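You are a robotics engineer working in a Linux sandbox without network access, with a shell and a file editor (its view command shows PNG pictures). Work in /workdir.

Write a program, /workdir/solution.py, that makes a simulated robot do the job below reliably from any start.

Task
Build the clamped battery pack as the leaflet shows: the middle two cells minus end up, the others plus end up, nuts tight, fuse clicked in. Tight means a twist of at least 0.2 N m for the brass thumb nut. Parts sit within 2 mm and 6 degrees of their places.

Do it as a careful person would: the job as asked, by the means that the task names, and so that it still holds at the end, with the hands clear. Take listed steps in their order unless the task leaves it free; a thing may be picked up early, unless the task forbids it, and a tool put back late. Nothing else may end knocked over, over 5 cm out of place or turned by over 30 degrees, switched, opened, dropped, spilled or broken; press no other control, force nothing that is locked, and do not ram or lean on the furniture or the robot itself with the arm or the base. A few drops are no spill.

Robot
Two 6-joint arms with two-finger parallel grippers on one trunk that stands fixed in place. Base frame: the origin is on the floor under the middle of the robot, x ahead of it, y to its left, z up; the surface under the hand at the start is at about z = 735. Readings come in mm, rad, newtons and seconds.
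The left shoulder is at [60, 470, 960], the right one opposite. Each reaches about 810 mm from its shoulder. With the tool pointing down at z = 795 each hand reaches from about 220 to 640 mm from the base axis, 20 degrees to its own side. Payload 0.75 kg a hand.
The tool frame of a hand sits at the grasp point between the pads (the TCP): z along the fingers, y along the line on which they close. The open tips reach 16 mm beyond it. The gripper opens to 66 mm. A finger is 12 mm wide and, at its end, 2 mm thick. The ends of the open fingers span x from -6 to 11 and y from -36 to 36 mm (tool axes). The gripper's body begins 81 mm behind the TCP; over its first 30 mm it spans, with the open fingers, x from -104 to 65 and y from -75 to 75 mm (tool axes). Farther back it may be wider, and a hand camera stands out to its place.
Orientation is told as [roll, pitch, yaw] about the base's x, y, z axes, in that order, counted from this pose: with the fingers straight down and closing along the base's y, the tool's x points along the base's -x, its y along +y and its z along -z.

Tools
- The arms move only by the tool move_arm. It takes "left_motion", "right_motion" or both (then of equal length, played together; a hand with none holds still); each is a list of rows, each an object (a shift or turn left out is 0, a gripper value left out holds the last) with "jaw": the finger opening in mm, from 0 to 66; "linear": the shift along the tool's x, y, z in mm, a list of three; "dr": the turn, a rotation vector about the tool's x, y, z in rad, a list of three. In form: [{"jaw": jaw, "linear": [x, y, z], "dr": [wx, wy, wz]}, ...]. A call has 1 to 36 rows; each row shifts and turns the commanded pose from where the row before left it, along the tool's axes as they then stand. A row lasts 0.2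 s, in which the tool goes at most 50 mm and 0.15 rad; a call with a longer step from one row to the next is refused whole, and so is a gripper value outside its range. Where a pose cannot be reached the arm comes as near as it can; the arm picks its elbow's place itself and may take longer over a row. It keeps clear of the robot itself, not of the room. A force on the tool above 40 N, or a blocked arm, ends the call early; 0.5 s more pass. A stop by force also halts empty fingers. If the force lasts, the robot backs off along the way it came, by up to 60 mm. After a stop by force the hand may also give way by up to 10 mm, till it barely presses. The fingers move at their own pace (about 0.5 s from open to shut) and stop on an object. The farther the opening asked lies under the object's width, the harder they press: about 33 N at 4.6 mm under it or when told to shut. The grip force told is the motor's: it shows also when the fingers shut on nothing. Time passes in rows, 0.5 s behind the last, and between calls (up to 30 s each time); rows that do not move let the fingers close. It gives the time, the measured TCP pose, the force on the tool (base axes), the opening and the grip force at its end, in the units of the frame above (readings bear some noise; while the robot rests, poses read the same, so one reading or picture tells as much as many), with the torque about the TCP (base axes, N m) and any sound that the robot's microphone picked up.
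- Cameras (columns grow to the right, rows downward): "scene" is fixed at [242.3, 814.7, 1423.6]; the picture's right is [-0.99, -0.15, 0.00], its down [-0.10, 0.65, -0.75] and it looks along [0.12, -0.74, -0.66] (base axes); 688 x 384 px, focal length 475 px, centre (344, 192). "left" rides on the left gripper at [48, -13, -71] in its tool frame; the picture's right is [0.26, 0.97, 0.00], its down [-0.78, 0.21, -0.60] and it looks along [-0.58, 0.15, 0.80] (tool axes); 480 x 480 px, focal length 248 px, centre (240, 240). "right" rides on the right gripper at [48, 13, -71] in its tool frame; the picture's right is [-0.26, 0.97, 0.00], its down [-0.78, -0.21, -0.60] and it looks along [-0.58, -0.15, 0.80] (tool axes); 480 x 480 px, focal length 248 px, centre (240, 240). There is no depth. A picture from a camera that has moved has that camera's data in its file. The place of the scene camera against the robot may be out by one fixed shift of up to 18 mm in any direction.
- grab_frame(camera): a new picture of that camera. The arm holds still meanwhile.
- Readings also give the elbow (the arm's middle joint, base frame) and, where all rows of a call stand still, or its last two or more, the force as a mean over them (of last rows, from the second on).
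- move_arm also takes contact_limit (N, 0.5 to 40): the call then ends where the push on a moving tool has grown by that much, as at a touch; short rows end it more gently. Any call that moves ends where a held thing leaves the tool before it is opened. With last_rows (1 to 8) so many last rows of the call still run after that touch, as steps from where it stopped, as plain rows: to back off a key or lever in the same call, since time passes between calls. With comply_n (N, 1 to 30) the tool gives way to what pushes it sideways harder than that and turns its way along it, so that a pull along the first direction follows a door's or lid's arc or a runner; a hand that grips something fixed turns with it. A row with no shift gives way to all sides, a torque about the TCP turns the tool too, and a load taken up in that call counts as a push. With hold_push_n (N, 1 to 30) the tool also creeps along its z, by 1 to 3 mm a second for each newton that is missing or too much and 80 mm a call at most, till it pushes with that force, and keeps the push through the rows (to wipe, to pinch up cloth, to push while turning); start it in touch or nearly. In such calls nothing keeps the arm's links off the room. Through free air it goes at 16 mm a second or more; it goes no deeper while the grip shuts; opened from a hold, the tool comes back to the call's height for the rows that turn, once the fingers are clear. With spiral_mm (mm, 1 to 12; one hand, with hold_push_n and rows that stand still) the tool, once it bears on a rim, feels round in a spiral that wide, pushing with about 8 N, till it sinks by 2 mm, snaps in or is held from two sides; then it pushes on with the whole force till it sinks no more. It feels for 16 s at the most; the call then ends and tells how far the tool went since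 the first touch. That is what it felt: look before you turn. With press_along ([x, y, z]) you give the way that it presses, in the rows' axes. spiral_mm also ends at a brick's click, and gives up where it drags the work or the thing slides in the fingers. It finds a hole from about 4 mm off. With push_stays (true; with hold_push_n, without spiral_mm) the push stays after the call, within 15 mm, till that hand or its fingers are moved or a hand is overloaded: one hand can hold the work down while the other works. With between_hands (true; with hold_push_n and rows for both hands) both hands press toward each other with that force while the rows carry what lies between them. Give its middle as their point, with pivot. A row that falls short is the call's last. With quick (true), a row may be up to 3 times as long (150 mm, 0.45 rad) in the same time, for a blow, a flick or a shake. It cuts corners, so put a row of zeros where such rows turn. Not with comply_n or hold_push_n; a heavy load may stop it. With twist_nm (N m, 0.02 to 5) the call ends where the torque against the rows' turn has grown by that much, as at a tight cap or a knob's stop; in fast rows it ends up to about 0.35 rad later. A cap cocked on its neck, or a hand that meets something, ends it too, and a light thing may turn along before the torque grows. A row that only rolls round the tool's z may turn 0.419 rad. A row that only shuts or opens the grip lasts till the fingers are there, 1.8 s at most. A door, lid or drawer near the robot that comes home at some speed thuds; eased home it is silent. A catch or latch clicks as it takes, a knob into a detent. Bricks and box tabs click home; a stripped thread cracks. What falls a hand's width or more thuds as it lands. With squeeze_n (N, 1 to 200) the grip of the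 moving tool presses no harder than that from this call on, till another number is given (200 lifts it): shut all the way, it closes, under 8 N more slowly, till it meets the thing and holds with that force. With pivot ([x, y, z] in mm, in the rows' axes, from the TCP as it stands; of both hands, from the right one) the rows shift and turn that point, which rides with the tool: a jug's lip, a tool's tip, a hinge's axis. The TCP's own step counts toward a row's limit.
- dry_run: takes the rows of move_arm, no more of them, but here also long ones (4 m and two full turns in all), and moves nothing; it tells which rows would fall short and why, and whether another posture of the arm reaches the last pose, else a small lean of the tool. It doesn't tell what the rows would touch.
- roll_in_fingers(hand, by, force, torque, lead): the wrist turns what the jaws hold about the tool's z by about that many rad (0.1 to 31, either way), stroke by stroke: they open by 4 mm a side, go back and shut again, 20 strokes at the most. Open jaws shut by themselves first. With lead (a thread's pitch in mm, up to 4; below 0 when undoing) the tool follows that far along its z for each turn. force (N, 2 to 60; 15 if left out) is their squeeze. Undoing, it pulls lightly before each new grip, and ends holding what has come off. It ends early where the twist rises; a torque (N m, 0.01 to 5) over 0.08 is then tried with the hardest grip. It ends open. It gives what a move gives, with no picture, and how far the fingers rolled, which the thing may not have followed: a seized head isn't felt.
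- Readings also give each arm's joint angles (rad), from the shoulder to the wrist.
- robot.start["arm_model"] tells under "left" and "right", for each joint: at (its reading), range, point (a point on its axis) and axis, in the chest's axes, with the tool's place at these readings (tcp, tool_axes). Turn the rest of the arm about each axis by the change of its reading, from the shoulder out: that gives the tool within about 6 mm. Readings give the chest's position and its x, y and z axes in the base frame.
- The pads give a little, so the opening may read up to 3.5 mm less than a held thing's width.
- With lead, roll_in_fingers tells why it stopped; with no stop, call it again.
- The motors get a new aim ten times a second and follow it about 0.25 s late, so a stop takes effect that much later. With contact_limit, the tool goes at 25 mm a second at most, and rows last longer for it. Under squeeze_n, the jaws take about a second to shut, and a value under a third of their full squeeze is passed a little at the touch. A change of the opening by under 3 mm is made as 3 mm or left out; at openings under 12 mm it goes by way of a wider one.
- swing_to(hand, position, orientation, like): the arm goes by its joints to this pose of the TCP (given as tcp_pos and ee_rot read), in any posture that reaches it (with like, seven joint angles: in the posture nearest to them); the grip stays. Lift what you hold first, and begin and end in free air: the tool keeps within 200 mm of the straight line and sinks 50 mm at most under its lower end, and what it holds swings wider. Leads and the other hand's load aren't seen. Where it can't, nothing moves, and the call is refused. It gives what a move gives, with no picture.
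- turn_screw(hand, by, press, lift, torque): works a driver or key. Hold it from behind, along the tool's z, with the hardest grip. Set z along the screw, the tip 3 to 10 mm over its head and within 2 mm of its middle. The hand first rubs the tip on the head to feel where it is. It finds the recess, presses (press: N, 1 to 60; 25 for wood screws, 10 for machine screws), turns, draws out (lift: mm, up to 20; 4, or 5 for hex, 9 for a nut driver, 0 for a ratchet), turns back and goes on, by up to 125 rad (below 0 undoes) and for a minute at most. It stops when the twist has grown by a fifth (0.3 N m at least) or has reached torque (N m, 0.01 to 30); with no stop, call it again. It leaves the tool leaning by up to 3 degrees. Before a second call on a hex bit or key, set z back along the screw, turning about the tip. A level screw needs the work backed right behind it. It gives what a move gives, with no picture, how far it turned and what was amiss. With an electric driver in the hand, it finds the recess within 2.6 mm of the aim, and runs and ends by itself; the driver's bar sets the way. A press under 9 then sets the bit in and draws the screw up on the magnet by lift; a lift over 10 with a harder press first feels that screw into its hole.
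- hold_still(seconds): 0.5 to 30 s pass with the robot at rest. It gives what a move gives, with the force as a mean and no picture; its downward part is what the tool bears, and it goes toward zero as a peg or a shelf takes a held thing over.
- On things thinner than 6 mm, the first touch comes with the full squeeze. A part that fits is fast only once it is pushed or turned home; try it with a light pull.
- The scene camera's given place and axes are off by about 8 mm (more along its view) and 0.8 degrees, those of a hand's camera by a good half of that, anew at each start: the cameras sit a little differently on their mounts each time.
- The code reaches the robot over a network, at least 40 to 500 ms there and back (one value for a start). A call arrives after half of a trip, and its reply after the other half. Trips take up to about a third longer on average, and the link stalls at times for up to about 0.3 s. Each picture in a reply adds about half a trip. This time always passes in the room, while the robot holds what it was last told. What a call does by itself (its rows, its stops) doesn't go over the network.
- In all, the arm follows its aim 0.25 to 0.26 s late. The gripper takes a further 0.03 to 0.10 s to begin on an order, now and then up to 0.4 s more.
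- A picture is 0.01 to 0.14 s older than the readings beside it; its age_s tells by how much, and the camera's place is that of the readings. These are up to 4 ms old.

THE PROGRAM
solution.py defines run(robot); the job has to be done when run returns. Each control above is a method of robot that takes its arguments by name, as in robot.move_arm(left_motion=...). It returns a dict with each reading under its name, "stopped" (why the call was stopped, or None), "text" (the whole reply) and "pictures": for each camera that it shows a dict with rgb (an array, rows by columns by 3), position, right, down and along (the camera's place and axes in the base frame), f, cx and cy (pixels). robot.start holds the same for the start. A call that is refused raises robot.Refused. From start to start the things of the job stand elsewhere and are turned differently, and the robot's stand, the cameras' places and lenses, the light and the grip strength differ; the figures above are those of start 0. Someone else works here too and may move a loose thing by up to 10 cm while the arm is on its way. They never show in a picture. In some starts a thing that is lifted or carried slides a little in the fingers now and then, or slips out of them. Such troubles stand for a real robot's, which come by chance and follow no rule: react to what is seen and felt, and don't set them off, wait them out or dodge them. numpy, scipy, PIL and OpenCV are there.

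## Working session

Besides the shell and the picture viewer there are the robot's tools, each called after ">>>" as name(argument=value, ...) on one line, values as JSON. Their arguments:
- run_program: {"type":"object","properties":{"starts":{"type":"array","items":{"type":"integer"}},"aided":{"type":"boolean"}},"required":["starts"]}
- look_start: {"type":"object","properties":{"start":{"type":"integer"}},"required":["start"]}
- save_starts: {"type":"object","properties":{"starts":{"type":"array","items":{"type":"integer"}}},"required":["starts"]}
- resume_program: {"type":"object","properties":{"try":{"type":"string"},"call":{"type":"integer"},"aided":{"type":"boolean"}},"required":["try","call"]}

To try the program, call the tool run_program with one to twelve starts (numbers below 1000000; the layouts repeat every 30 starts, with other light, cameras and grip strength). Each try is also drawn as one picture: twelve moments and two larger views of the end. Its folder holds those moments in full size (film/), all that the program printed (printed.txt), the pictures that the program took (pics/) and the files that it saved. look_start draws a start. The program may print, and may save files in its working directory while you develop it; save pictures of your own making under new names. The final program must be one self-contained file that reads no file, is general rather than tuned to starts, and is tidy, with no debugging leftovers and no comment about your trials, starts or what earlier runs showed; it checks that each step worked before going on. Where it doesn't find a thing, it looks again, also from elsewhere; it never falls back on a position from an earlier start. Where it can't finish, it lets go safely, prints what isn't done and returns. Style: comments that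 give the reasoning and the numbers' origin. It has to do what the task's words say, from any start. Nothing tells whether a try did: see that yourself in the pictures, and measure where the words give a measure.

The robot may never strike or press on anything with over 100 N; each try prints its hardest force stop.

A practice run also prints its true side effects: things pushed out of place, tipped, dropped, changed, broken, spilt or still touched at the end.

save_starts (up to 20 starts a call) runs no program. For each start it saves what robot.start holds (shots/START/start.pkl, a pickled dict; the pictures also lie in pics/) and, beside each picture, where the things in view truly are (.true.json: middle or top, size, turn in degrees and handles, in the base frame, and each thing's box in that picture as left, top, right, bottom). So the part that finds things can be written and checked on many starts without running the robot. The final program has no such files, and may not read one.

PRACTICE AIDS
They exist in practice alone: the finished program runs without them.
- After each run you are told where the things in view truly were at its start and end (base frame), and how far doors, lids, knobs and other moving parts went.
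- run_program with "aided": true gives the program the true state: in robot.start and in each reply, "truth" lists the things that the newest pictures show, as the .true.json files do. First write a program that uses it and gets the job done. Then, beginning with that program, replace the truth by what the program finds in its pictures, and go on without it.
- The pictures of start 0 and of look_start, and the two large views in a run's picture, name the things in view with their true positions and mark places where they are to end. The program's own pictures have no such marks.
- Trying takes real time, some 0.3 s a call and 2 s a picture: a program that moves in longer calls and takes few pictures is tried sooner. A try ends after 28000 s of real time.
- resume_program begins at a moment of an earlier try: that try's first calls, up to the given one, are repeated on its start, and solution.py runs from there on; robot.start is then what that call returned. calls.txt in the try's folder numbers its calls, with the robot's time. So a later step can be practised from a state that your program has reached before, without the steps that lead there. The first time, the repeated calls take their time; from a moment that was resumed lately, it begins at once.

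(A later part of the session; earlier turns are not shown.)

```bash
cd /workdir && cat src/e_world.py src/f_plan.py
```

```text
# ---------------------------------------------------------------------------
# What is on the bench.
# ---------------------------------------------------------------------------
class Thing:
    def __init__(self, shape, at):
        self.shape, self.pose = shape, at
        self.fits = []           # the sightings since it was last touched
        self.grip = None         # its pose in the hand frame, while it is held
        self.seat = None         # its pose in the pack, once it is built in

    @property
    def middle(self):
        return carry(self.pose, self.shape.middle)

    @property
    def skin(self):
        return carry(self.pose, self.shape.skin)

    @property
    def underside(self):
        """How high over the bench its lowest point is."""
        return self.skin[:, 2].min() - TABLE

    def footprint(self):
        """The part of the MAP under it."""
        corners = (self.skin[:, 1::-1] - MAP[0, 0, ::-1]) / MAP_PITCH
        return cv2.fillConvexPoly(np.zeros(MAP.shape[:2], 'u1'), cv2.convexHull(corners.round().astype('i4')), 1) > 0


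def good(fit, share=0.8, shown=0.4):
    return fit is not None and fit.share > share and fit.shown > shown


def best_of(fits):
    return max((fit for fit in fits if fit), key=lambda fit: fit.merit, default=None)


def distance_to(region):
    """For each cell of the MAP, how far off the nearest cell of a region is."""
    return cv2.distanceTransform((~region).astype('u1'), cv2.DIST_L2, 5) * MAP_PITCH


def levelled(at, like):
    """A measured pose, with the height and tilt of the pose that it is known to resemble."""
    return pose((*at[:2, 3], like[2, 3]), rot(Z * yaw_of(at @ inv(like))) @ like[:3, :3])


class World:
    """The parts that have been found, and the lie of the bench round them."""

    def __init__(self, arms):
        self.arms, self.things = arms, []
        self.stays = []                              # things, each with its sightings at one place
        self.bare = np.zeros(MAP.shape[:2], bool)    # where there is nothing but the bench and loose parts
        self.relief = np.zeros((0, 3))               # points on top of whatever else there is
        self.last_seen = {}                          # for each shape, where one of them went missing

    def all(self, shape):
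        return [thing for thing in self.things if thing.shape is shape]

    def missing(self):
        return [shape for shape, count in COUNTS.items() if len(self.all(shape)) < count]

    def touch(self, thing):
        """The thing may be moved from now on, so later sightings do not go with the earlier ones."""
        if thing in self.stays:
            stay = self.stays[self.stays.index(thing)] = Thing(thing.shape, thing.pose)
            stay.fits, thing.fits = thing.fits, []

    def calibrate(self):
        if any(stay.fits for stay in self.stays):
            calibrate(self.arms, [stay for stay in self.stays if stay.fits])

    def blockers(self, but, at):
        """What may hide a thing at this pose: the other things near it, and the block round a cell."""
        near = [(thing.shape, thing.pose) for thing in self.things
                if thing is not but and norm(thing.middle[:2] - at[:2, 3]) < 150]
        if but.shape is CELL and abs(carry(at, CELL.middle)[2] - TABLE - BLOCK_FLOOR - CELL.middle[2]) < 2:
            near.append((WELL, flat(*at[:2, 3], TABLE)))
        return near

    def sight(self, view, thing, span, sink=1.0, lean=0.005):
        return view.sight(thing.shape, thing.pose, span, sink, lean, self.blockers(thing, thing.pose))

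    def find_bearings(self, views):
        """Calibrate roughly on the four big parts, which can be told even from a camera that is 6 degrees out."""
        stays = []
        for stance in STANCES[:len(SLABS)]:
            fits = {view: best_of(view.sight(stance.shape, at @ rest, 10, sink=10, lean=0.05)
                                  for at in view.candidates(stance, [])[:3] for rest in stance.rests) for view in views}
            fits = {view: fit for view, fit in fits.items() if good(fit, 0.85, 0.6)}
            if fits:
                first = best_of(fits.values()).pose
                stays.append(Thing(stance.shape, flat(*first[:2, 3], TABLE, yaw_of(first))))
                for view, fit in fits.items():
                    if stance.shape.ends == 2 and fit.pose[:3, 0] @ first[:3, 0] < 0:
                        fit = view.fit(stance.shape, fit.place @ EITHER_WAY[1], spread(5, 0.05))
                    stays[-1].fits.append(fit)
        if stays:
            calibrate(self.arms, stays)
        return stays

    def discover(self, shape, views, usual=True):
        """Add the things of this shape that the pictures show, the most convincing first."""
        trials = []
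        for stance in STANCES:
            for view in views if stance.shape is shape and stance.usual == usual else ():
                for at in view.candidates(stance, self.things):
                    if any(stance is other and norm(at[:2, 3] - spot) < 6 for _, other, spot, _ in trials):
                        continue
                    fits = {self.sight(view, Thing(shape, at @ rest), 6): rest for rest in stance.rests}
                    fit = best_of(fits)
                    if good(fit, 0.72, 0.3):
                        thing = Thing(shape, levelled(fit.pose, at @ fits[fit]))
                        at = thing.pose @ inv(fits[fit])
                        self.orient(thing, views)
                        trials.append((self.weigh(thing, stance, at, views), stance, at[:2, 3], thing))
        before = len(self.things)
        for weight, _, _, thing in sorted(trials, key=lambda trial: -trial[0]):
            if weight > 0.25 and shape in self.missing() and not self.overlaps(thing):
                self.things.append(thing)
                self.stays.append(thing)
        if len(self.things) > before and shape in self.missing():       # the new ones explain what they hide
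            self.discover(shape, views, usual)

    def review(self, views):
        """Forget the loose things that these pictures should show and do not, and add those that are missing."""
        for thing in [thing for thing in self.things if thing.seat is None and thing.grip is None]:
            fits = [self.sight(view, thing, 5) for view in views if view.faces(thing.middle)]
            fits = [fit for fit in fits if good(fit, 0, 0.6)]
            if fits and not any(good(fit, 0.6) for fit in fits):
                self.forget(thing)
        for usual in (True, False):
            for shape in self.missing():
                self.discover(shape, views, usual)
        self.chart(views)

    def forget(self, thing):
        self.touch(thing)
        self.things.remove(thing)
        self.last_seen[thing.shape] = thing.middle

    def weigh(self, thing, stance, at, views):
        """The evidence for a thing.  A true part has its edges and colours in every picture that shows its place."""
        total = 0
        for view in views:
            fit = self.sight(view, thing, 3) if view.faces(thing.middle) else None
            if fit and fit.shown > 0.3:
                likeness = view.likeness(stance, fit.pose @ inv(thing.pose) @ at) / fit.shown ** 0.5
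                total += fit.shown * (2 * (fit.share - 0.8) + max(likeness - 0.45, -0.35))      # glare spoils colours
                if good(fit):
                    thing.fits.append(fit)
        return total

    def overlaps(self, thing):
        inner = distance_to(~thing.footprint()) > 3
        return any((inner & other.footprint()).any() for other in self.things if other.grip is None)

    def orient(self, thing, views):
        """Some parts look much the same when turned.  Tells whether the pictures speak for the turned pose, and takes it."""
        if thing.shape not in LOOKALIKE:
            return False
        turned, votes = thing.pose @ LOOKALIKE[thing.shape], 0
        blockers = self.blockers(thing, thing.pose)
        for view in views:
            fits = [view.sight(thing.shape, at, 3, blockers=blockers) for at in (thing.pose, turned) if view.faces(thing.middle)]
            if fits and all(good(fit, 0.5, 0.3) for fit in fits):
                votes += (view.polarity(fits[0].pose, blockers) if thing.shape is CELL
                          else fits[0].shown * (fits[0].merit - fits[1].merit))
        if votes < 0:
            thing.pose, thing.fits = turned, []
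        return votes < 0

    def chart(self, views):
        """Map the bare bench.  All else is taken to rise from its edge as steeply as the leaflet, 4 in 1."""
        self.bare |= np.any([view.bare() for view in views], 0)
        # The leaflet stands at the back, and the tallest of the other things are bottles of 88 mm.
        tallest = np.select([MAP[..., 0] < 250, MAP[..., 0] < 600], [0.0, 90.0], 300.0)
        for thing in self.things:
            near = distance_to(thing.footprint())
            if thing.underside < 2:
                self.bare |= near < 12               # its shadow, and the bench that it hides
            elif thing.seat is None and thing.grip is None:
                self.bare &= near > 8
                tallest[near < 30] = RACK if thing.shape in PLATES else BLOCK_TOP
        self.relief = np.dstack([MAP, np.minimum(4 * distance_to(self.bare) - 16, tallest)])[::4, ::4].reshape(-1, 3)
        self.relief = self.relief[self.relief[:, 2] > 0] + Z * TABLE

    def solids(self, but):
        """Points on all things but this one."""
        return np.vstack([thing.skin for thing in self.things if thing is not but] + [np.zeros((0, 3))])

    def spots(self, thing, rest, margin):
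        """Poses in which a thing could be set down, resting so, with this much bare bench round it."""
        taken = np.any([~self.bare] + [other.footprint() for other in self.things if other is not thing], 0)
        free = distance_to(taken | (MAP[..., 0] < 245))
        any_way = thing.shape.ends == 0 and abs(rest[2, 2]) > 0.5
        x, y, yaw = grid(np.arange(265, 560, 12), np.arange(-220, 400, 12), [0] if any_way else np.arange(16) * math.pi / 8).T
        spots = pose(np.c_[x, y, 0 * x + TABLE], about(2, yaw)) @ rest
        for point in thing.shape.skin[::len(thing.shape.skin) // 150 + 1]:
            cells = ((spots[:, :2, :3] @ point + spots[:, :2, 3] - MAP[0, 0]) / MAP_PITCH).round().astype(int)
            spots = spots[free[cells[:, 0], cells[:, 1]] > margin]
        return spots


# ---------------------------------------------------------------------------
# Planning: which hand takes a thing, how, and by what way.
# Costs have no unit.  For scale, leaning the hand by 20 degrees costs 1.
# ---------------------------------------------------------------------------
LEANS = np.array([0, 10, 18, 26, 34, 41, 47]) * DEG
STEEP_LEANS = np.r_[LEANS, np.array([54, 70, 90]) * DEG]       # for what may be found lying on its side
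PICK_PLAY, PLACE_PLAY = 10.0, 5.0      # how much wider than a thing the fingers are opened
HOVER = 45.0                           # from this far back a thing is looked at before it is taken
RELAY_COST = 7.0                       # of setting a thing down to take it anew
# The rest of the hand in its own frame, as measured in pictures of it: rail, camera, stalk, housing and wrist.
HAND_BOXES = np.array([[(-31.3, -77, -116), (11.7, 77, -84.7)], [(40, -25, -108), (62, -3, -86)],
                       [(10, -20, -105), (50, 8, -97)], [(-110, -21, -149), (-68, 21, -103)],
                       [(-70, -35, -260), (35, 35, -116)]])
BLADE, KNUCKLE = (np.unique(ConvexHull(corners).equations.round(6), axis=0) for corners in finger_hulls(0)[::2])
HAND_CORNERS = np.vstack([grid(*box.T) for box in HAND_BOXES])


class Grips:
    """The ways to hold a shape.  `hands[i, k]` is the hand's pose in its frame; k runs over its symmetries."""

    def __init__(self, shape, *pinches):
        rows = [row for pinch in pinches for row in pinch]
        turns = {1: 1, 2: 2, 0: 16}[shape.ends]
        symmetries = self.turns = pose(axes=about(2, np.arange(turns) * 2 * math.pi / turns))
        if shape is SLEEVE:
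            symmetries = np.vstack([symmetries, symmetries @ pose(Z * 46, rot(X * math.pi))])
        hands, self.widths, self.costs, self.leans = map(np.array, zip(*rows))
        self.hands = symmetries @ hands[:, None]
        if shape in (NARROW, WIDE):      # leaning fingers get only a corner onto 4 mm of copper
            self.costs += 2 * (self.leans / (20 * DEG)) ** 2
        # A nut has to be held square to be screwed on, and a frame held by its holes cannot be built in.
        self.builds = (self.leans == 0) if shape is NUT else self.costs < 2


def pinch(point, width, yaws=(0,), floor=0.0, cost=0.0, past=4.0, leans=LEANS, frame=pose()):
    """Grips that close across y (turned by a yaw) at a point, leaning either way about the line of closing.

    The tips reach `past` the point, but their corners, 4.9 mm to each side, stay above `floor`.
    """
    for yaw, lean in grid(np.array(yaws) * DEG, np.r_[leans, -leans[1:]]):
        hand = pose(point, rot(Z * yaw) @ rot(Y * lean) @ POINT_DOWN) @ pose(Z * past)
        hand[2, 3] = max(hand[2, 3], floor + 4.9 * abs(math.sin(lean)))
        yield frame @ hand, width, cost, lean


def across(width, floor, yaws=(0,), shifts=(0, -9, 9, -26, 26)):
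    """Pinches of a flat part's sides; off its middle, it is more apt to tip in the fingers."""
    return [pinch((x, 0, floor), width, yaws, floor, abs(x) / 20) for x in shifts]


GRIPS = {shape: Grips(shape, *pinches) for shape, pinches in {
    BASE: [pinch((x, 0, 86), 5.8, range(0, 360, 30)) for x in (-ROD_X, ROD_X)],
    NARROW: across(46, 1.1, shifts=[0]),
    WIDE: across(46, 1.1, shifts=[0, -8, 8]),
    LOWER: across(56, 3.5) + [pinch((12, 12, 10), 6, (90, 270), cost=2)],
    UPPER: across(56, 2.2, (0, 180)) + [pinch((-12, 12, 6), 7.7, (90, 270), 2.2, cost=2)],
    TERMINAL: across(56, 2.2, (0, 180)) + [pinch((0, 0, 14), 14, (0, 180), 10.5, 0.3),
                                           pinch((0, 0, 14), 34, (90, 270), 10.5, 0.6)],
    CELL: [pinch((0, 0, 59), 18, leans=STEEP_LEANS, frame=frame) for frame in (pose(), END_OVER_END)],
    SLEEVE: [pinch((0, 0, 36), 16, leans=STEEP_LEANS)],
    # The wrist rolls about the TCP, so that and not the middle of the fingertips goes over the nut's axis.
    NUT: [pinch((-TCP_TO_HAND[0, 3], 0, 7), 24.8, floor=3)],
    FUSE: [pinch((0, 0, 22), 8.7), pinch((0, 0, 19), 28.6, [90], cost=0.3, past=0, leans=STEEP_LEANS)],
}.items()}


def opening(width, play=PICK_PLAY):
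    return min(WIDEST, width + play)


def room(arm, hand, jaw, points, blades=True):
    """How far the points are from the hand, at least.  Its bulky parts are taken 3 mm larger."""
    points = carry(inv(hand), points) * (1, arm.sign, 1)      # the right hand mirrors the left
    points = points[(points[:, 2] < 30) & (np.abs(points[:, :2] + (25, 0)) < 115).all(1)]
    gaps = [np.maximum(low - points, points - high).max(1) - 3 for low, high in HAND_BOXES]
    points[:, 1] = np.abs(points[:, 1]) - jaw / 2
    gaps += [(points @ piece[:, :3].T + piece[:, 3]).max(1) for piece in (KNUCKLE, BLADE)[:1 + blades]]
    return np.min(gaps, initial=30.0)


def strain(arm, hands):
    """Cost of the arm's posture for hand poses; infinite where it cannot be had, or not held over the bench."""
    _, _, elbow, forearm, _, roll = np.moveaxis(arm.joints_for(hands), -1, 0)
    lean = np.arccos(np.clip(-hands[..., 2, 2], -1, 1))
    cost = (lean / (20 * DEG)) ** 2 / 2 + (np.maximum(0.75 - elbow, 0) / 0.3) ** 2 + forearm ** 2 / 2 + roll ** 2 / 20
    lowest = (hands[..., 2, :3] @ HAND_CORNERS[1::2].T).min(-1) + hands[..., 2, 3]
    level = np.abs(hands[..., 2, 1]) < 0.1       # both fingertips at one height
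    return np.where(arm.reaches(hands, 0.015) & (lowest > TABLE + 8) & (lean < 60 * DEG) & level, cost, np.inf)


def ease(arm, shape, at, rise=0.0):
    """Cost of every grip of a thing at a pose (or at many), where it must also be able to `rise`."""
    hands = at[..., None, None, :, :] @ GRIPS[shape].hands
    cost = strain(arm, hands)
    return np.where(arm.reaches(pose(Z * rise) @ hands), cost, np.inf) if rise else cost


def carrying_cost(arms, shape, start, end, rise=None):
    """By reach alone, the least cost of taking a thing between poses.  With a `rise`, it is built in at the end."""
    grips = GRIPS[shape]
    cost = grips.costs if rise is None else np.where(grips.builds, grips.costs, np.inf)
    return np.min([(ease(arm, shape, start).min(-1) + ease(arm, shape, end, rise).min(-1) + cost).min(-1)
                   for arm in arms], 0)


class Move:
    """A plan: the arm, its hand's pose in the thing's frame, and the thing's first and last pose in the fingers."""

    def __init__(self, cost, arm=None, grip=None, width=None, start=None, end=None):
        self.cost, self.arm, self.grip, self.width, self.start, self.end = cost, arm, grip, width, start, end


def plan_move(world, thing, start, end, rise=None):
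    """The best way to take a thing from one pose to another in one go, or None."""
    grips, solids = GRIPS[thing.shape], world.solids(thing)

    def best_turn(arm, row, at, costs, play):
        jaw, best = opening(grips.widths[row], play), (np.inf, None)
        near, rough = (points[norm(points[:, :2] - at[:2, 3], axis=1) < 260] for points in (solids, world.relief))
        for turn in np.argsort(costs):
            if costs[turn] >= best[0]:
                break
            grip = grips.hands[row, turn]
            hand = at @ grip
            gap, doubt = (room(arm, hand, jaw, points[points[:, 2] > hand[2, 3] + 1.5]) for points in (near, rough))
            gap = min(gap, room(arm, grip, jaw, thing.shape.skin, blades=False) + 4)
            # A light part may be brushed by a fingertip.  The relief is a guess, so it forbids nothing.
            cost = costs[turn] + 6 * math.exp(-gap / 3) + 4 * math.exp(-doubt / 12) if gap > -2 else np.inf
            best = min(best, (cost, grip), key=lambda pair: pair[0])
        return best

    options = []
    for arm in world.arms:
        picks, places = ease(arm, thing.shape, start), ease(arm, thing.shape, end, rise)
        options += [(picks[row].min() + places[row].min() + cost, arm, row, picks[row], places[row])
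                    for row, cost in enumerate(grips.costs) if rise is None or grips.builds[row]]
    best = Move(np.inf)
    for least, arm, row, picks, places in sorted(options, key=lambda option: option[0]):
        if least < best.cost:
            first, grip = best_turn(arm, row, start, picks, PICK_PLAY)
            second, last_grip = best_turn(arm, row, end, places, PLACE_PLAY)
            if first + second + grips.costs[row] < best.cost:
                best = Move(first + second + grips.costs[row], arm, grip, grips.widths[row], start,
                            end @ last_grip @ inv(grip))
    return best if best.arm else None


def rests_on_bench(shape):
    return [rest for stance in STANCES for rest in stance.rests
            if stance.shape is shape and carry(rest, shape.skin)[:, 2].min() < 1]


def plan_relay(world, thing, end, rise, skew=0.0):
    """The best way to a free spot from which the thing can be built in, or None.

    With a skew the fingers come turned by that much, and turn the thing as they close on it.
    """
    shape, start = thing.shape, pose(thing.middle, rot(Z * skew)) @ pose(-thing.middle) @ thing.pose
    spots = np.vstack([world.spots(thing, rest, 16) for rest in rests_on_bench(shape)])
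    spots = spots[np.linspace(0, len(spots) - 1, min(len(spots), 900)).astype(int)]
    tall = np.vstack([world.solids(thing), world.relief])
    tall = tall[tall[:, 2] > TABLE + 40][::5, :2]
    costs = (carrying_cost(world.arms, shape, start, spots) + carrying_cost(world.arms, shape, spots, end, rise)
             + norm(spots[:, :2, 3] - start[:2, 3], axis=1) / 400
             + [6 * np.exp(-norm(tall - spot[:2, 3], axis=1).min() / 40) for spot in spots])
    moves = []
    for k in np.argsort(costs)[:160:4]:
        if costs[k] + RELAY_COST + len(moves) / 2 >= min((move.cost for move in moves), default=np.inf):
            break
        move = plan_move(world, thing, start, spots[k])
        onward = move and plan_move(world, thing, spots[k], end, rise)
        if onward:
            move.cost += onward.cost + RELAY_COST
            moves.append(move)
    return min(moves, key=lambda move: move.cost, default=None)


def drawn_in(arm, hand, least=0.0):
    """The hand pose moved toward its shoulder by so much, and further till it can be reached."""
    inward = np.append(unit((shoulder(arm.sign) - hand[:3, 3])[:2]), 0)
    hands = pose(np.arange(least, 250, 5)[:, None] * inward) @ hand
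    return hands[arm.reaches(hands).argmax()]


def sweep(joints):
    """Rows of joint angles through these waypoints, easing in and out of each."""
    rows = []
    for a, b in zip(joints, joints[1:]):
        # At the fastest, 0.13 rad a row, and 0.075 rad (about 40 mm) for the three joints that carry the hand.
        count = int(np.max(np.abs(b - a) / np.repeat([0.075, 0.13], 3)) * math.pi / 2) + 2
        if np.abs(b - a).max() > 1e-3:
            rows += list(a + (b - a) * (1 - np.cos(np.linspace(0, math.pi, count + 1)[1:, None])) / 2)
    return np.array(rows or joints[-1:])


def route(world, arm, goal):
    """Rows of joint angles to a hand pose: up, across with room to spare, and down."""
    points = np.vstack([world.solids(arm.held)[::2], world.relief])
    load = carry(arm.held.grip, np.vstack(arm.held.shape.hulls)) if arm.held else np.zeros((1, 3))
    low, high = load.min(0), load.max(0)
    best = np.inf, None
    for rise, pull in grid(np.arange(0, 200, 20), [0, 50, 110]):
        cost = rise / 40 + pull / 50
        if cost >= best[0]:
            continue
        level = min(arm.hand[2, 3], goal[2, 3]) + rise
        first, last = (pose(Z * max(0, level - end[2, 3])) @ end for end in (arm.hand, goal))
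        ways = arm.joints_for(np.array([drawn_in(arm, first), drawn_in(arm, first, pull),
                                        drawn_in(arm, last, pull), drawn_in(arm, last)]))
        for hand in arm.hand_at(sweep(ways)[::2]):
            near = points[norm(points[:, :2] - hand[:2, 3], axis=1) < 240]
            seen = carry(inv(hand), near)
            gap = min(room(arm, hand, max(arm.jaw, 20), near), carry(hand, load)[:, 2].min() - TABLE - BLOCK_TOP,
                      np.maximum(low - seen, seen - high).max(1).min(initial=30))
            cost += max(0, 24 - gap) ** 2 / 40      # in motion the hand strays by 10 mm and more
        if cost < best[0]:
            best = cost, ways
    first, last = arm.hand_at(best[1][[0, -1]])
    return np.vstack([arm.straight(arm.hand, first, 20), sweep(best[1]), arm.straight(last, goal, 20)])


def plan_site(world, base, steps):
    """The move that brings the base to where the job is easiest, or None if it does best where it is."""
    spots = world.spots(base, pose(), 18)
    stretch = sum(norm(spots[:, :2, 3] - shoulder(arm.sign)[:2], axis=1) ** 4 for arm in world.arms)
    spots = np.vstack([base.pose[None], spots[np.argsort(stretch)[:400:2]]])
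    costs, loose = np.r_[0, np.full(len(spots) - 1, RELAY_COST)], list(world.things)
    for task in steps:
        thing = next(thing for thing in loose if task.takes(thing))
        loose.remove(thing)
        seats = spots @ task.seat
        builds = np.where(GRIPS[task.shape].builds, GRIPS[task.shape].costs, np.inf)
        onward = np.min([(ease(arm, task.shape, seats, task.rise).min(-1) + builds).min(-1) for arm in world.arms], 0)
        costs += np.minimum(carrying_cost(world.arms, task.shape, thing.pose, seats, task.rise), onward + RELAY_COST + 2)
    for k in np.argsort(costs)[:40]:
        move = plan_move(world, base, base.pose, spots[k]) if k else None
        if move or not k:
            return move
```

```bash
cd /workdir && cat src/g_steps.py
```

```text
# ---------------------------------------------------------------------------
# The job.
# ---------------------------------------------------------------------------
class Task:
    """One part to build in: its seat in the pack, and the height of the rim or the rods' tips that it has to pass."""

    def __init__(self, words, shape, seat, rim):
        self.words, self.shape, self.seat = words, shape, seat
        self.on_rods = shape in (*SLABS, SLEEVE, NUT)
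        bottom = carry(seat, shape.skin)[:, 2].min()
        self.gate = rim - bottom                                    # so high over its seat it must be lined up
        self.rise = max(self.gate + 32, ROD_TOP + 22 - bottom)      # from here up it is clear of the pack

    def takes(self, thing):
        """Whether this loose thing will do.  A cell is not turned over: two of the six stand minus end up."""
        return thing.shape is self.shape and thing.seat is None and thing.pose[2, 2] * self.seat[2, 2] > -0.5


THREAD = 6.0       # a nut slips onto its rod till it is so far over the terminal plate
# The leaflet's steps.  Each seat's height is the sum of the parts under it.
TASKS = [
    Task('narrow plate into the base', NARROW, flat(-24, 0, 10), 12),
    Task('wide plate into the base', WIDE, flat(12, 0, 10), 12),
    Task('lower frame', LOWER, flat(0, 0, 14), ROD_TOP),
    *(Task('cell, minus end up', CELL, flat(x, y, 14) @ END_OVER_END, 26) for x, y in SLOTS if x == 0),
    *(Task('cell, plus end up', CELL, flat(x, y, 14), 26) for x, y in SLOTS if x != 0),
    *(Task('sleeve', SLEEVE, flat(x, 0, 26), ROD_TOP) for x in (-ROD_X, ROD_X)),
    Task('upper frame', UPPER, flat(0, 0, 72), ROD_TOP),
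    Task('wide plate into the upper frame', WIDE, flat(-12, 0, 79), 81),
    Task('narrow plate into the upper frame', NARROW, flat(24, 0, 79), 81),
    Task('terminal plate', TERMINAL, flat(0, 0, 83), ROD_TOP),
    *(Task('nut', NUT, flat(x, 0, 91 + THREAD), ROD_TOP) for x in (-ROD_X, ROD_X)),
    Task('fuse', FUSE, flat(0, 0, 92), 102),
]
# How far a thing may sit from where it is believed to in the fingers: along x, along z, and turned about y.
AS_TAKEN = (1.7, 0.7, 0.015)       # it still stands at its known height
AS_CARRIED = (0.3, 3.3, 0.09)      # it can have slid down or tipped
AFTER_A_SLIP = (2.5, 4.1, 0.15)
# Where a part that does not go in is tried next: again at the middle, then on two rings round it.
SEARCH = [(0, 0), (0, 0), *circle(0.9)[::3], *circle(1.7)[1::2]]


def looking(x, y, z, yaw, lean):
    """Hand pose whose camera looks toward `yaw`, with the fingers leaning that way; angles in degrees."""
    return pose((x, y, z), rot(Z * yaw * DEG) @ rot(-Y * lean * DEG) @ POINT_DOWN)


PARKED = {'left': looking(310, 470, 980, 0, -10), 'right': looking(310, -470, 980, 0, -10)}
# These cover the bench from two sides at least, and vary every joint for the sake of the calibration.
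SURVEY = {'left': [(300, 400, 950, 0, -10), (470, 380, 940, -10, -10), (440, 150, 940, -25, -8), (290, 130, 950, -20, -10),
                   (380, 90, 930, 50, -5), (400, 250, 930, -110, 0), (520, 120, 930, -50, 12)],
          'right': [(300, -260, 950, 0, -10), (420, -100, 940, 20, 0), (290, -40, 950, 15, -8), (340, -40, 930, 95, 0),
                    (370, 40, 920, 60, 18), (480, -30, 920, 45, 18), (400, -100, 920, -45, 0)]}


class Job:
    def __init__(self, robot):
        self.robot = robot
        self.arms = [Arm(robot, 'left'), Arm(robot, 'right')]
        self.world = World(self.arms)
        self.built = []          # the things in the pack, from the base up
        self.pack = None         # the pack's pose

    # ----- moving and looking -----

    def look(self, arm):
        if arm.held:
            arm.held.pose = arm.hand @ arm.held.grip
        return View(self.robot.grab_frame(camera=arm.side)['pictures'][arm.side], arm)

    def travel(self, arm, hand, jaw=None):
        """Go to a pose by a clear way, with the other arm parked."""
        for other in self.arms:
            if other is not arm and norm((other.hand - PARKED[other.side])[:3, 3]) > 40:
                other.follow(route(self.world, other, PARKED[other.side]))
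        if jaw is not None and abs(jaw - arm.jaw) < 1:
            jaw = None
        if not arm.follow(route(self.world, arm, hand), jaw=jaw):
            raise Trouble(f'the {arm.side} arm was stopped on its way')

    def survey(self):
        """Learn where the cameras and the hands truly are, and find all the parts."""
        world, views = self.world, []
        for arm in self.arms:
            arm.jump(arm.joints_for(PARKED[arm.side]))
        for arm in self.arms:
            self.travel(arm, looking(*SURVEY[arm.side][0]))
            fingers = []
            for jaw in (20, 35, 50):
                arm.grip(jaw)
                fingers.append(self.look(arm))
            arm.mount = find_mount(fingers, arm.sign)
            own = []
            for place in SURVEY[arm.side]:
                self.travel(arm, looking(*place), WIDEST)
                own.append(self.look(arm))
            arm.wood = find_wood(own)
            views += own
        world.find_bearings(views)
        for shape in COUNTS:
            world.discover(shape, views)
            if shape in (TERMINAL, CELL, FUSE):
                world.calibrate()
        world.chart(views)
        for shape in COUNTS:
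            if shape in world.missing():
                self.search(shape)

    def views_of(self, point, count=2):
        """Pictures of a point on the bench from 170 mm off, from sides as different as can be had."""
        point = np.append(point[:2], TABLE)
        hands = np.array([looking(*point, *angles) @ pose((20, 0, -170)) for angles in grid(range(0, 360, 30), [0, 15, 30])])
        arm = min(self.arms, key=lambda arm: np.sort(strain(arm, hands))[4])
        costs, points = strain(arm, hands), np.vstack([self.world.solids(None), self.world.relief])
        costs += [(30 - room(arm, hand, WIDEST, points)) / 3 for hand in hands]
        views = []
        while len(views) < count and costs.min() < np.inf:
            hand = hands[costs.argmin()]
            self.travel(arm, hand, WIDEST)
            views.append(self.look(arm))
            costs += 3 * (1 + hands[:, :3, 0] @ hand[:3, 0]) ** 2
        return views

    def searching(self, likely):
        """Pictures from round a likely point, then from all over the bench."""
        points = sorted(grid([340, 520], [-220, -40, 140, 320]), key=lambda point: norm(point - likely[:2]))
        return (self.views_of(point) for point in [likely] + points)

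    def search(self, shape):
        """Look until all things of a shape are known again."""
        for views in self.searching(self.world.last_seen.get(shape, (420, 100))):
            self.world.review(views)
            if shape not in self.world.missing():
                return
        raise Trouble(f'a {shape.name} is nowhere to be seen')

    def find_pack(self):
        """Measure the pack's pose anew.  Someone may have shifted it, but is taken not to have turned it round."""
        deck, height = self.deck, self.deck.seat[2, 3]
        usual = next(stance for stance in STANCES if stance.shape is deck.shape)
        raised = Stance(deck.shape, usual.rests, [(name, z + height, *rest) for name, z, *rest in usual.pattern])
        loose = [thing for thing in self.world.things if thing.seat is None]
        for views in self.searching(self.pack[:3, 3]):
            fits = []
            for view in views:
                for pack in [self.pack] + view.candidates(raised, loose)[:4]:
                    pack = pack @ EITHER_WAY[int(pack[:3, 0] @ self.pack[:3, 0] < 0)]
                    others = [(thing.shape, pack @ thing.seat) for thing in self.built if thing is not deck]
                    fits.append(view.sight(deck.shape, pack @ deck.seat, 10, 1.5, blockers=others))
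            fit = best_of(fit for fit in fits if good(fit, 0.7, 0.25))
            if fit:
                return self.move_pack(fit.pose @ inv(deck.seat))
        raise Trouble('the pack is nowhere to be seen')

    # ----- taking and setting down -----

    def pick(self, thing, move):
        """Take a thing as planned.  Tells whether it did; if not, what is known of the thing has changed."""
        arm, world, planned = move.arm, self.world, thing.pose
        skew = inv(planned) @ move.start
        jaw = opening(move.width + 20 * norm(rotvec(skew)))
        self.travel(arm, move.start @ move.grip @ pose(-Z * HOVER), jaw)
        view = self.look(arm)
        fit = world.sight(view, thing, 8, sink=1.5)
        if not good(fit, 0.7, 0.25):
            world.forget(thing)
            return False
        thing.pose = levelled(fit.pose, planned)
        if world.orient(thing, [view]):
            return False
        if thing in world.stays and norm((thing.pose - planned)[:3, 3]) < 4:
            thing.fits.append(fit)
            world.calibrate()
        world.touch(thing)
        thing.pose = pose(fit.pose[:3, 3], levelled(fit.pose, planned)[:3, :3])
        hand = thing.pose @ skew @ move.grip
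        arm.land(hand, 1.5, 0.6 if thing.shape in (NARROW, WIDE) else 1.2, -hand[:3, 2] * 10)
        arm.grip(0)
        if not -4.5 < arm.jaw - move.width < 2:       # the pads give by up to 3.5 mm
            arm.grip(jaw)
            arm.line(hand @ pose(-Z * HOVER))
            return False
        # Closing has centred the thing between the fingers and squared it to them.
        off = unstep(inv(hand) @ arm.hand) * (1, 0, 1, 0, 1, 0)
        arm.held, arm.clasp, thing.grip = thing, arm.jaw, inv(move.grip @ step(off))
        self.check_held(self.look(arm), AS_TAKEN)
        arm.line(drawn_in(arm, pose(Z * 30) @ arm.hand))
        return True

    def check_held(self, view, doubt=AS_CARRIED):
        """Measure anew how the thing sits in the fingers.  Tells whether the picture showed that."""
        arm, thing = view.arm, view.arm.held
        blockers = self.world.blockers(thing, thing.pose)
        fit = view.sight_held(thing.shape, thing.grip, doubt, blockers)
        if not good(fit, 0.7, 0.1):
            wider = view.sight_held(thing.shape, thing.grip, AFTER_A_SLIP, blockers)
            if good(wider, max(0.65, fit.share + 0.1 if fit else 0), 0.1):
                fit = wider
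        if good(fit, 0.5, 0.1):
            thing.pose, thing.grip = fit.pose, inv(arm.hand) @ fit.pose
        return good(fit, 0.5, 0.1)

    def let_go(self, arm):
        """Open the fingers as far as the neighbours allow."""
        thing, hand = arm.held, arm.hand
        points = self.world.solids(thing)
        points = points[points[:, 2] > hand[2, 3] + 1.5]
        jaws = [opening(arm.jaw + 1.5, play) for play in (20, 14, 9, PLACE_PLAY)]
        thing.pose, thing.grip, arm.held = hand @ thing.grip, None, None
        arm.grip(next((jaw for jaw in jaws if room(arm, hand, jaw, points) > 3), jaws[-1]))

    def set_down(self, thing, move):
        """Stand the held thing on the bench, and see that it stands there."""
        arm = move.arm
        self.travel(arm, drawn_in(arm, pose(Z * 35) @ move.end @ inv(thing.grip)))
        self.check_held(self.look(arm))
        hand = move.end @ inv(thing.grip)
        arm.line(pose(Z * 8) @ hand)
        arm.line(pose(-Z * 2) @ hand, 3)
        self.let_go(arm)
        thing.pose = levelled(thing.pose, move.end)
        arm.line(hand @ pose(-Z * HOVER))
        fit = self.world.sight(self.look(arm), thing, 6)
        if good(fit, 0.7, 0.25):
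            thing.pose, thing.fits = levelled(fit.pose, move.end), [fit]
            self.world.stays.append(thing)
        else:
            self.world.forget(thing)

    def put_down(self, arm):
        """Stand the held thing on the nearest free spot that suits the way it is held."""
        thing, world = arm.held, self.world
        spots = np.vstack([world.spots(thing, rest, 16) for rest in rests_on_bench(thing.shape)])
        if thing.shape.ends == 0:
            spots = (spots[:, None] @ GRIPS[thing.shape].turns).reshape(-1, 4, 4)
        hands, points = spots @ inv(thing.grip), np.vstack([world.solids(thing), world.relief])
        costs = strain(arm, hands) + norm(hands[:, :2, 3] - arm.hand[:2, 3], axis=1) / 200
        best = min(np.argsort(costs)[:300:3],
                   key=lambda k: costs[k] + 8 * math.exp(-room(arm, hands[k], opening(arm.jaw), points) / 8))
        self.set_down(thing, Move(0, arm, end=spots[best]))

    # ----- the pack -----

    def move_pack(self, pack):
        self.pack = pack
        for thing in self.built:
            thing.pose = pack @ thing.seat

    @property
    def deck(self):
        """The uppermost big part in the pack, which is what shows best of it."""
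        return [thing for thing in self.built if thing.shape in SLABS][-1]

    def sight_pack(self, view, task, span=None):
        """Measure the pack's pose: afresh within `span` mm, or else as a small correction."""
        world, deck = self.world, self.deck
        blockers = world.blockers(deck, deck.pose)
        if span:
            fit = world.sight(view, deck, span, sink=1.5)
        else:
            fit = view.refine(deck.shape, deck.pose, spread(0.7, (0.003, 0.003, 0.006)), blockers)
        if not good(fit, 0.65, 0.15):
            return False
        self.move_pack(fit.pose @ inv(deck.seat))
        if task.on_rods and deck.shape is not BASE:      # the frames have 0.6 mm of play on the rods
            blockers = [(thing.shape, thing.pose) for thing in self.built[1:] + [view.arm.held] if thing]
            fit = view.refine(RODS, self.pack, spread((0.5, 0.5, 0.2), (0.001, 0.001, 0.008)), blockers)
            if good(fit, 0.5, 0.02):
                self.move_pack(fit.pose)
        return True

    def vantage(self, view, hand):
        """A pose near this one from which the pack shows well past the fingers and what they hold."""
        arm, deck = view.arm, self.deck
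        mount = inv(arm.hand) @ view.camera

        def worth(at):
            camera = inv(at @ mount)
            others = [(thing.shape, camera @ thing.pose) for thing in self.built if thing is not deck]
            others.append((arm.held.shape, inv(mount) @ arm.held.grip))
            weights = view.outline(deck.shape, camera @ deck.pose, others)[3]
            return min(weights.sum(), 220) - 0.6 * norm((at - hand)[:3, 3]) if arm.reaches(at, 0.02) else -np.inf

        across = [-90, -60, -30, 0, 30, 60, 90]
        return max(pose(grid(across, across, [0])) @ hand, key=worth)

    def aim(self, arm, task, span=None):
        """See in one picture how the thing is held and where the pack stands.  Tells which of the two it showed."""
        view = self.look(arm)
        return self.check_held(view), self.sight_pack(view, task, span)

    def miss(self, thing, at=None):
        """How far a thing's middle is from its seat, in the pack's axes."""
        return carry(inv(self.pack) @ (thing.pose if at is None else at), thing.shape.middle) - carry(thing.seat, thing.shape.middle)

    def build_in(self, task, thing, move):
        """Bring the held thing to its seat and let go of it there."""
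        arm = move.arm
        thing.seat = inv(self.pack) @ move.end

        def over(height, aside=(0, 0)):
            """The hand's pose that holds the thing so high over its seat.  A plate levels itself as it drops."""
            grip = pose(thing.grip[:3, 3], inv(move.grip)[:3, :3]) if task.shape in PLATES else thing.grip
            return self.pack @ pose((*aside, height)) @ thing.seat @ inv(grip)

        view = self.look(arm)
        seen_before = self.check_held(view)
        self.travel(arm, self.vantage(view, drawn_in(arm, over(task.rise))))
        seen, pack_seen = self.aim(arm, task, 8)
        if not pack_seen:
            raise Trouble('the pack is not where it was')
        if not (seen or seen_before) or not arm.reaches(np.array([over(0), over(task.gate + 8)]), -0.01).all():
            raise Trouble(f'the {task.shape.name} sits askew in the fingers')
        arm.line(drawn_in(arm, over(task.rise)), 15)
        arm.line(over(task.gate + 30))
        self.aim(arm, task)
        if task.shape in PLATES:
            self.lay(arm, task, over)
        else:
            self.insert(arm, task, over)
            self.let_go(arm)
        arm.line(pose(Z * 45) @ arm.hand, 6)
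        seated = self.shows_seated(self.look(arm), task, thing)
        self.draw_back(arm)
        if not seated:
            raise Trouble(f'the {task.shape.name} does not show in its seat')

    def draw_back(self, arm):
        """Raise the hand till it and its load are clear of the rods."""
        lowest = carry(arm.hand @ arm.held.grip, arm.held.shape.skin)[:, 2].min() if arm.held else arm.hand[2, 3]
        if lowest < TABLE + ROD_TOP + 20:
            arm.line(drawn_in(arm, pose(Z * (TABLE + ROD_TOP + 25 - lowest)) @ arm.hand), 6)

    def shows_seated(self, view, task, thing):
        """Whether a picture shows the thing in its seat.  If so, it is part of the pack from now on."""
        self.sight_pack(view, task, 4)
        seat = self.pack @ thing.seat
        fit = view.sight(thing.shape, seat, 3, 2.5, 0.03, self.world.blockers(thing, seat))
        self.check_seated(task, thing, fit)
        # One picture tells the height to 2 mm or so; a part that is hung up stands 7 mm high or more.
        if not good(fit, 0.6, 0.2) or norm(self.miss(thing, fit.pose) / (3, 3, 4)) > 1:
            return False
        self.built.append(thing)
        self.move_pack(self.pack)
        return True

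    def check_seated(self, task, thing, fit):
        pass

    def lay(self, arm, task, over):
        """Let a plate drop the last few mm into its pocket, which has 1 mm of play all round.

        Touching the ridge with it would drag the light base along.
        """
        plate = arm.held
        for _ in range(4):
            for _ in range(4):
                arm.land(over(4.5), 0.45, 1.5, tries=6)
                self.aim(arm, task)
                if np.abs(self.miss(plate)[:2]).max() < 0.5:
                    break
            grip = plate.grip
            self.let_go(arm)
            view = self.look(arm)
            self.sight_pack(view, task, 3)
            fit = view.sight(plate.shape, self.pack @ plate.seat, 3, 0.15, 0.003, self.world.blockers(plate, plate.pose))
            self.check_seated(task, plate, fit)
            if not good(fit, 0.5, 0.3):
                break
            if np.abs(self.miss(plate, fit.pose)[:2]).max() < 0.85:
                return
            # It lies with one edge on the ridge.  Take it again, with the fingertips just over that.
            plate.pose, plate.grip = pose(Z) @ fit.pose, grip
            arm.land(over(1.3, self.miss(plate)[:2]), 1.5, 0.6)
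            arm.grip(0)
            arm.held, plate.grip = plate, pose((*(inv(arm.hand) @ plate.pose)[:3, 3] * (1, 0, 1),), grip[:3, :3])
            self.check_held(self.look(arm), (1.7, 1.0, 0.05))
        raise Trouble(f'the {plate.shape.name} does not lie in its pocket')

    def insert(self, arm, task, over):
        """Lower the held thing into its hole or over the rods.  Where it is stopped, lift it and try beside."""
        for aside in SEARCH:
            arm.land(over(task.gate + 3, aside), 0.7, 2)
            if self.sink(arm, task, lambda height: over(height, aside)):
                return
            arm.line(over(task.gate + 8), 6)
            self.aim(arm, task)
        raise Trouble(f'the {task.shape.name} does not go in')

    def sink(self, arm, task, over):
        """Go down to the seat in stages, so that a jam builds up no more than about 15 N.  Tells whether it got there."""
        levels = np.linspace(max(task.gate - 4.5, 0), -1, int(task.gate / 9) + 2)
        for level in levels:
            arm.line(over(level), 3.5)
            short = (arm.hand - over(max(level, 0)))[2, 3]
            # The arm bends under a load, so its readings show only part of the way that it falls short.
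            if short + max(arm.force[2] - 4, 0) / 3 * (level > 2) > (3 if level in levels[[0, -1]] else 4.5):
                return False
            if level == levels[0] and task.shape in SLABS:       # stopped on one rod only, it tips in the fingers
                self.check_held(self.look(arm))
                if angle_between(arm.held.pose[:3, 2], self.pack[:3, 2]) > 3 * DEG:
                    return False
        return True

    def choose(self, task):
        """A thing for a task, a move for it, and whether that ends in the pack or on the way there."""
        if task.shape in self.world.missing():
            self.search(task.shape)
        seat = self.pack @ task.seat
        things = [thing for thing in self.world.things if task.takes(thing)]
        options = [(thing, plan_move(self.world, thing, thing.pose, seat, task.gate + 30), True) for thing in things]
        if min((move.cost for _, move, _ in options if move), default=np.inf) > RELAY_COST + 3:
            thing = min(things, key=lambda thing: norm(thing.middle - seat[:3, 3]))
            for skew in (0, 20 * DEG, -20 * DEG):
                if not skew or not any(move for _, move, _ in options):
                    options.append((thing, plan_relay(self.world, thing, seat, task.gate + 30, skew), False))
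        options = [option for option in options if option[1]]
        if not options:
            raise Trouble(f'no hand can take the {task.shape.name}')
        return min(options, key=lambda option: option[1].cost)

    def recover(self, thing, arm, task=None):
        """After any trouble: get the hand free, and learn where the thing and the pack now are."""
        near_pack = self.built and norm((arm.hand - self.pack)[:2, 3]) < 110
        if arm.held and not arm.holds():
            thing.pose, thing.grip, arm.held = arm.hand @ thing.grip, None, None
        if near_pack:
            self.draw_back(arm)
        if arm.held:
            thing.seat = None
            self.put_down(arm)
        else:
            self.world.forget(thing)
        if self.built:
            self.find_pack()
        if thing.seat is not None:      # it may be in its seat after all, or have fallen into it
            if near_pack and any(self.shows_seated(view, task, thing) for view in self.views_of(self.pack[:3, 3], 3)):
                self.world.things.append(thing)
            else:
                thing.seat = None

    def attempt(self, thing, move, task=None):
        """Take a thing, and either build it in for a task or set it down elsewhere."""
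        try:
            if self.pick(thing, move):
                self.build_in(task, thing, move) if task else self.set_down(thing, move)
        except Trouble as trouble:
            print(f'Trouble: {trouble}.')
            self.recover(thing, move.arm, task)

    def do(self, task):
        for _ in range(8):
            thing, move, final = self.choose(task)
            self.attempt(thing, move, task if final else None)
            if thing in self.built:
                return
        raise Trouble(f'the {task.shape.name} could not be built in')

    def place_base(self):
        """Bring the base to where both hands can work on it."""
        for _ in range(5):
            if BASE in self.world.missing():
                self.search(BASE)
            base = self.world.all(BASE)[0]
            move = plan_site(self.world, base, TASKS)
            if not move:
                self.world.touch(base)
                base.seat, self.built, self.pack = pose(), [base], base.pose
                return
            self.attempt(base, move)
        raise Trouble('the base could not be moved within reach')
```

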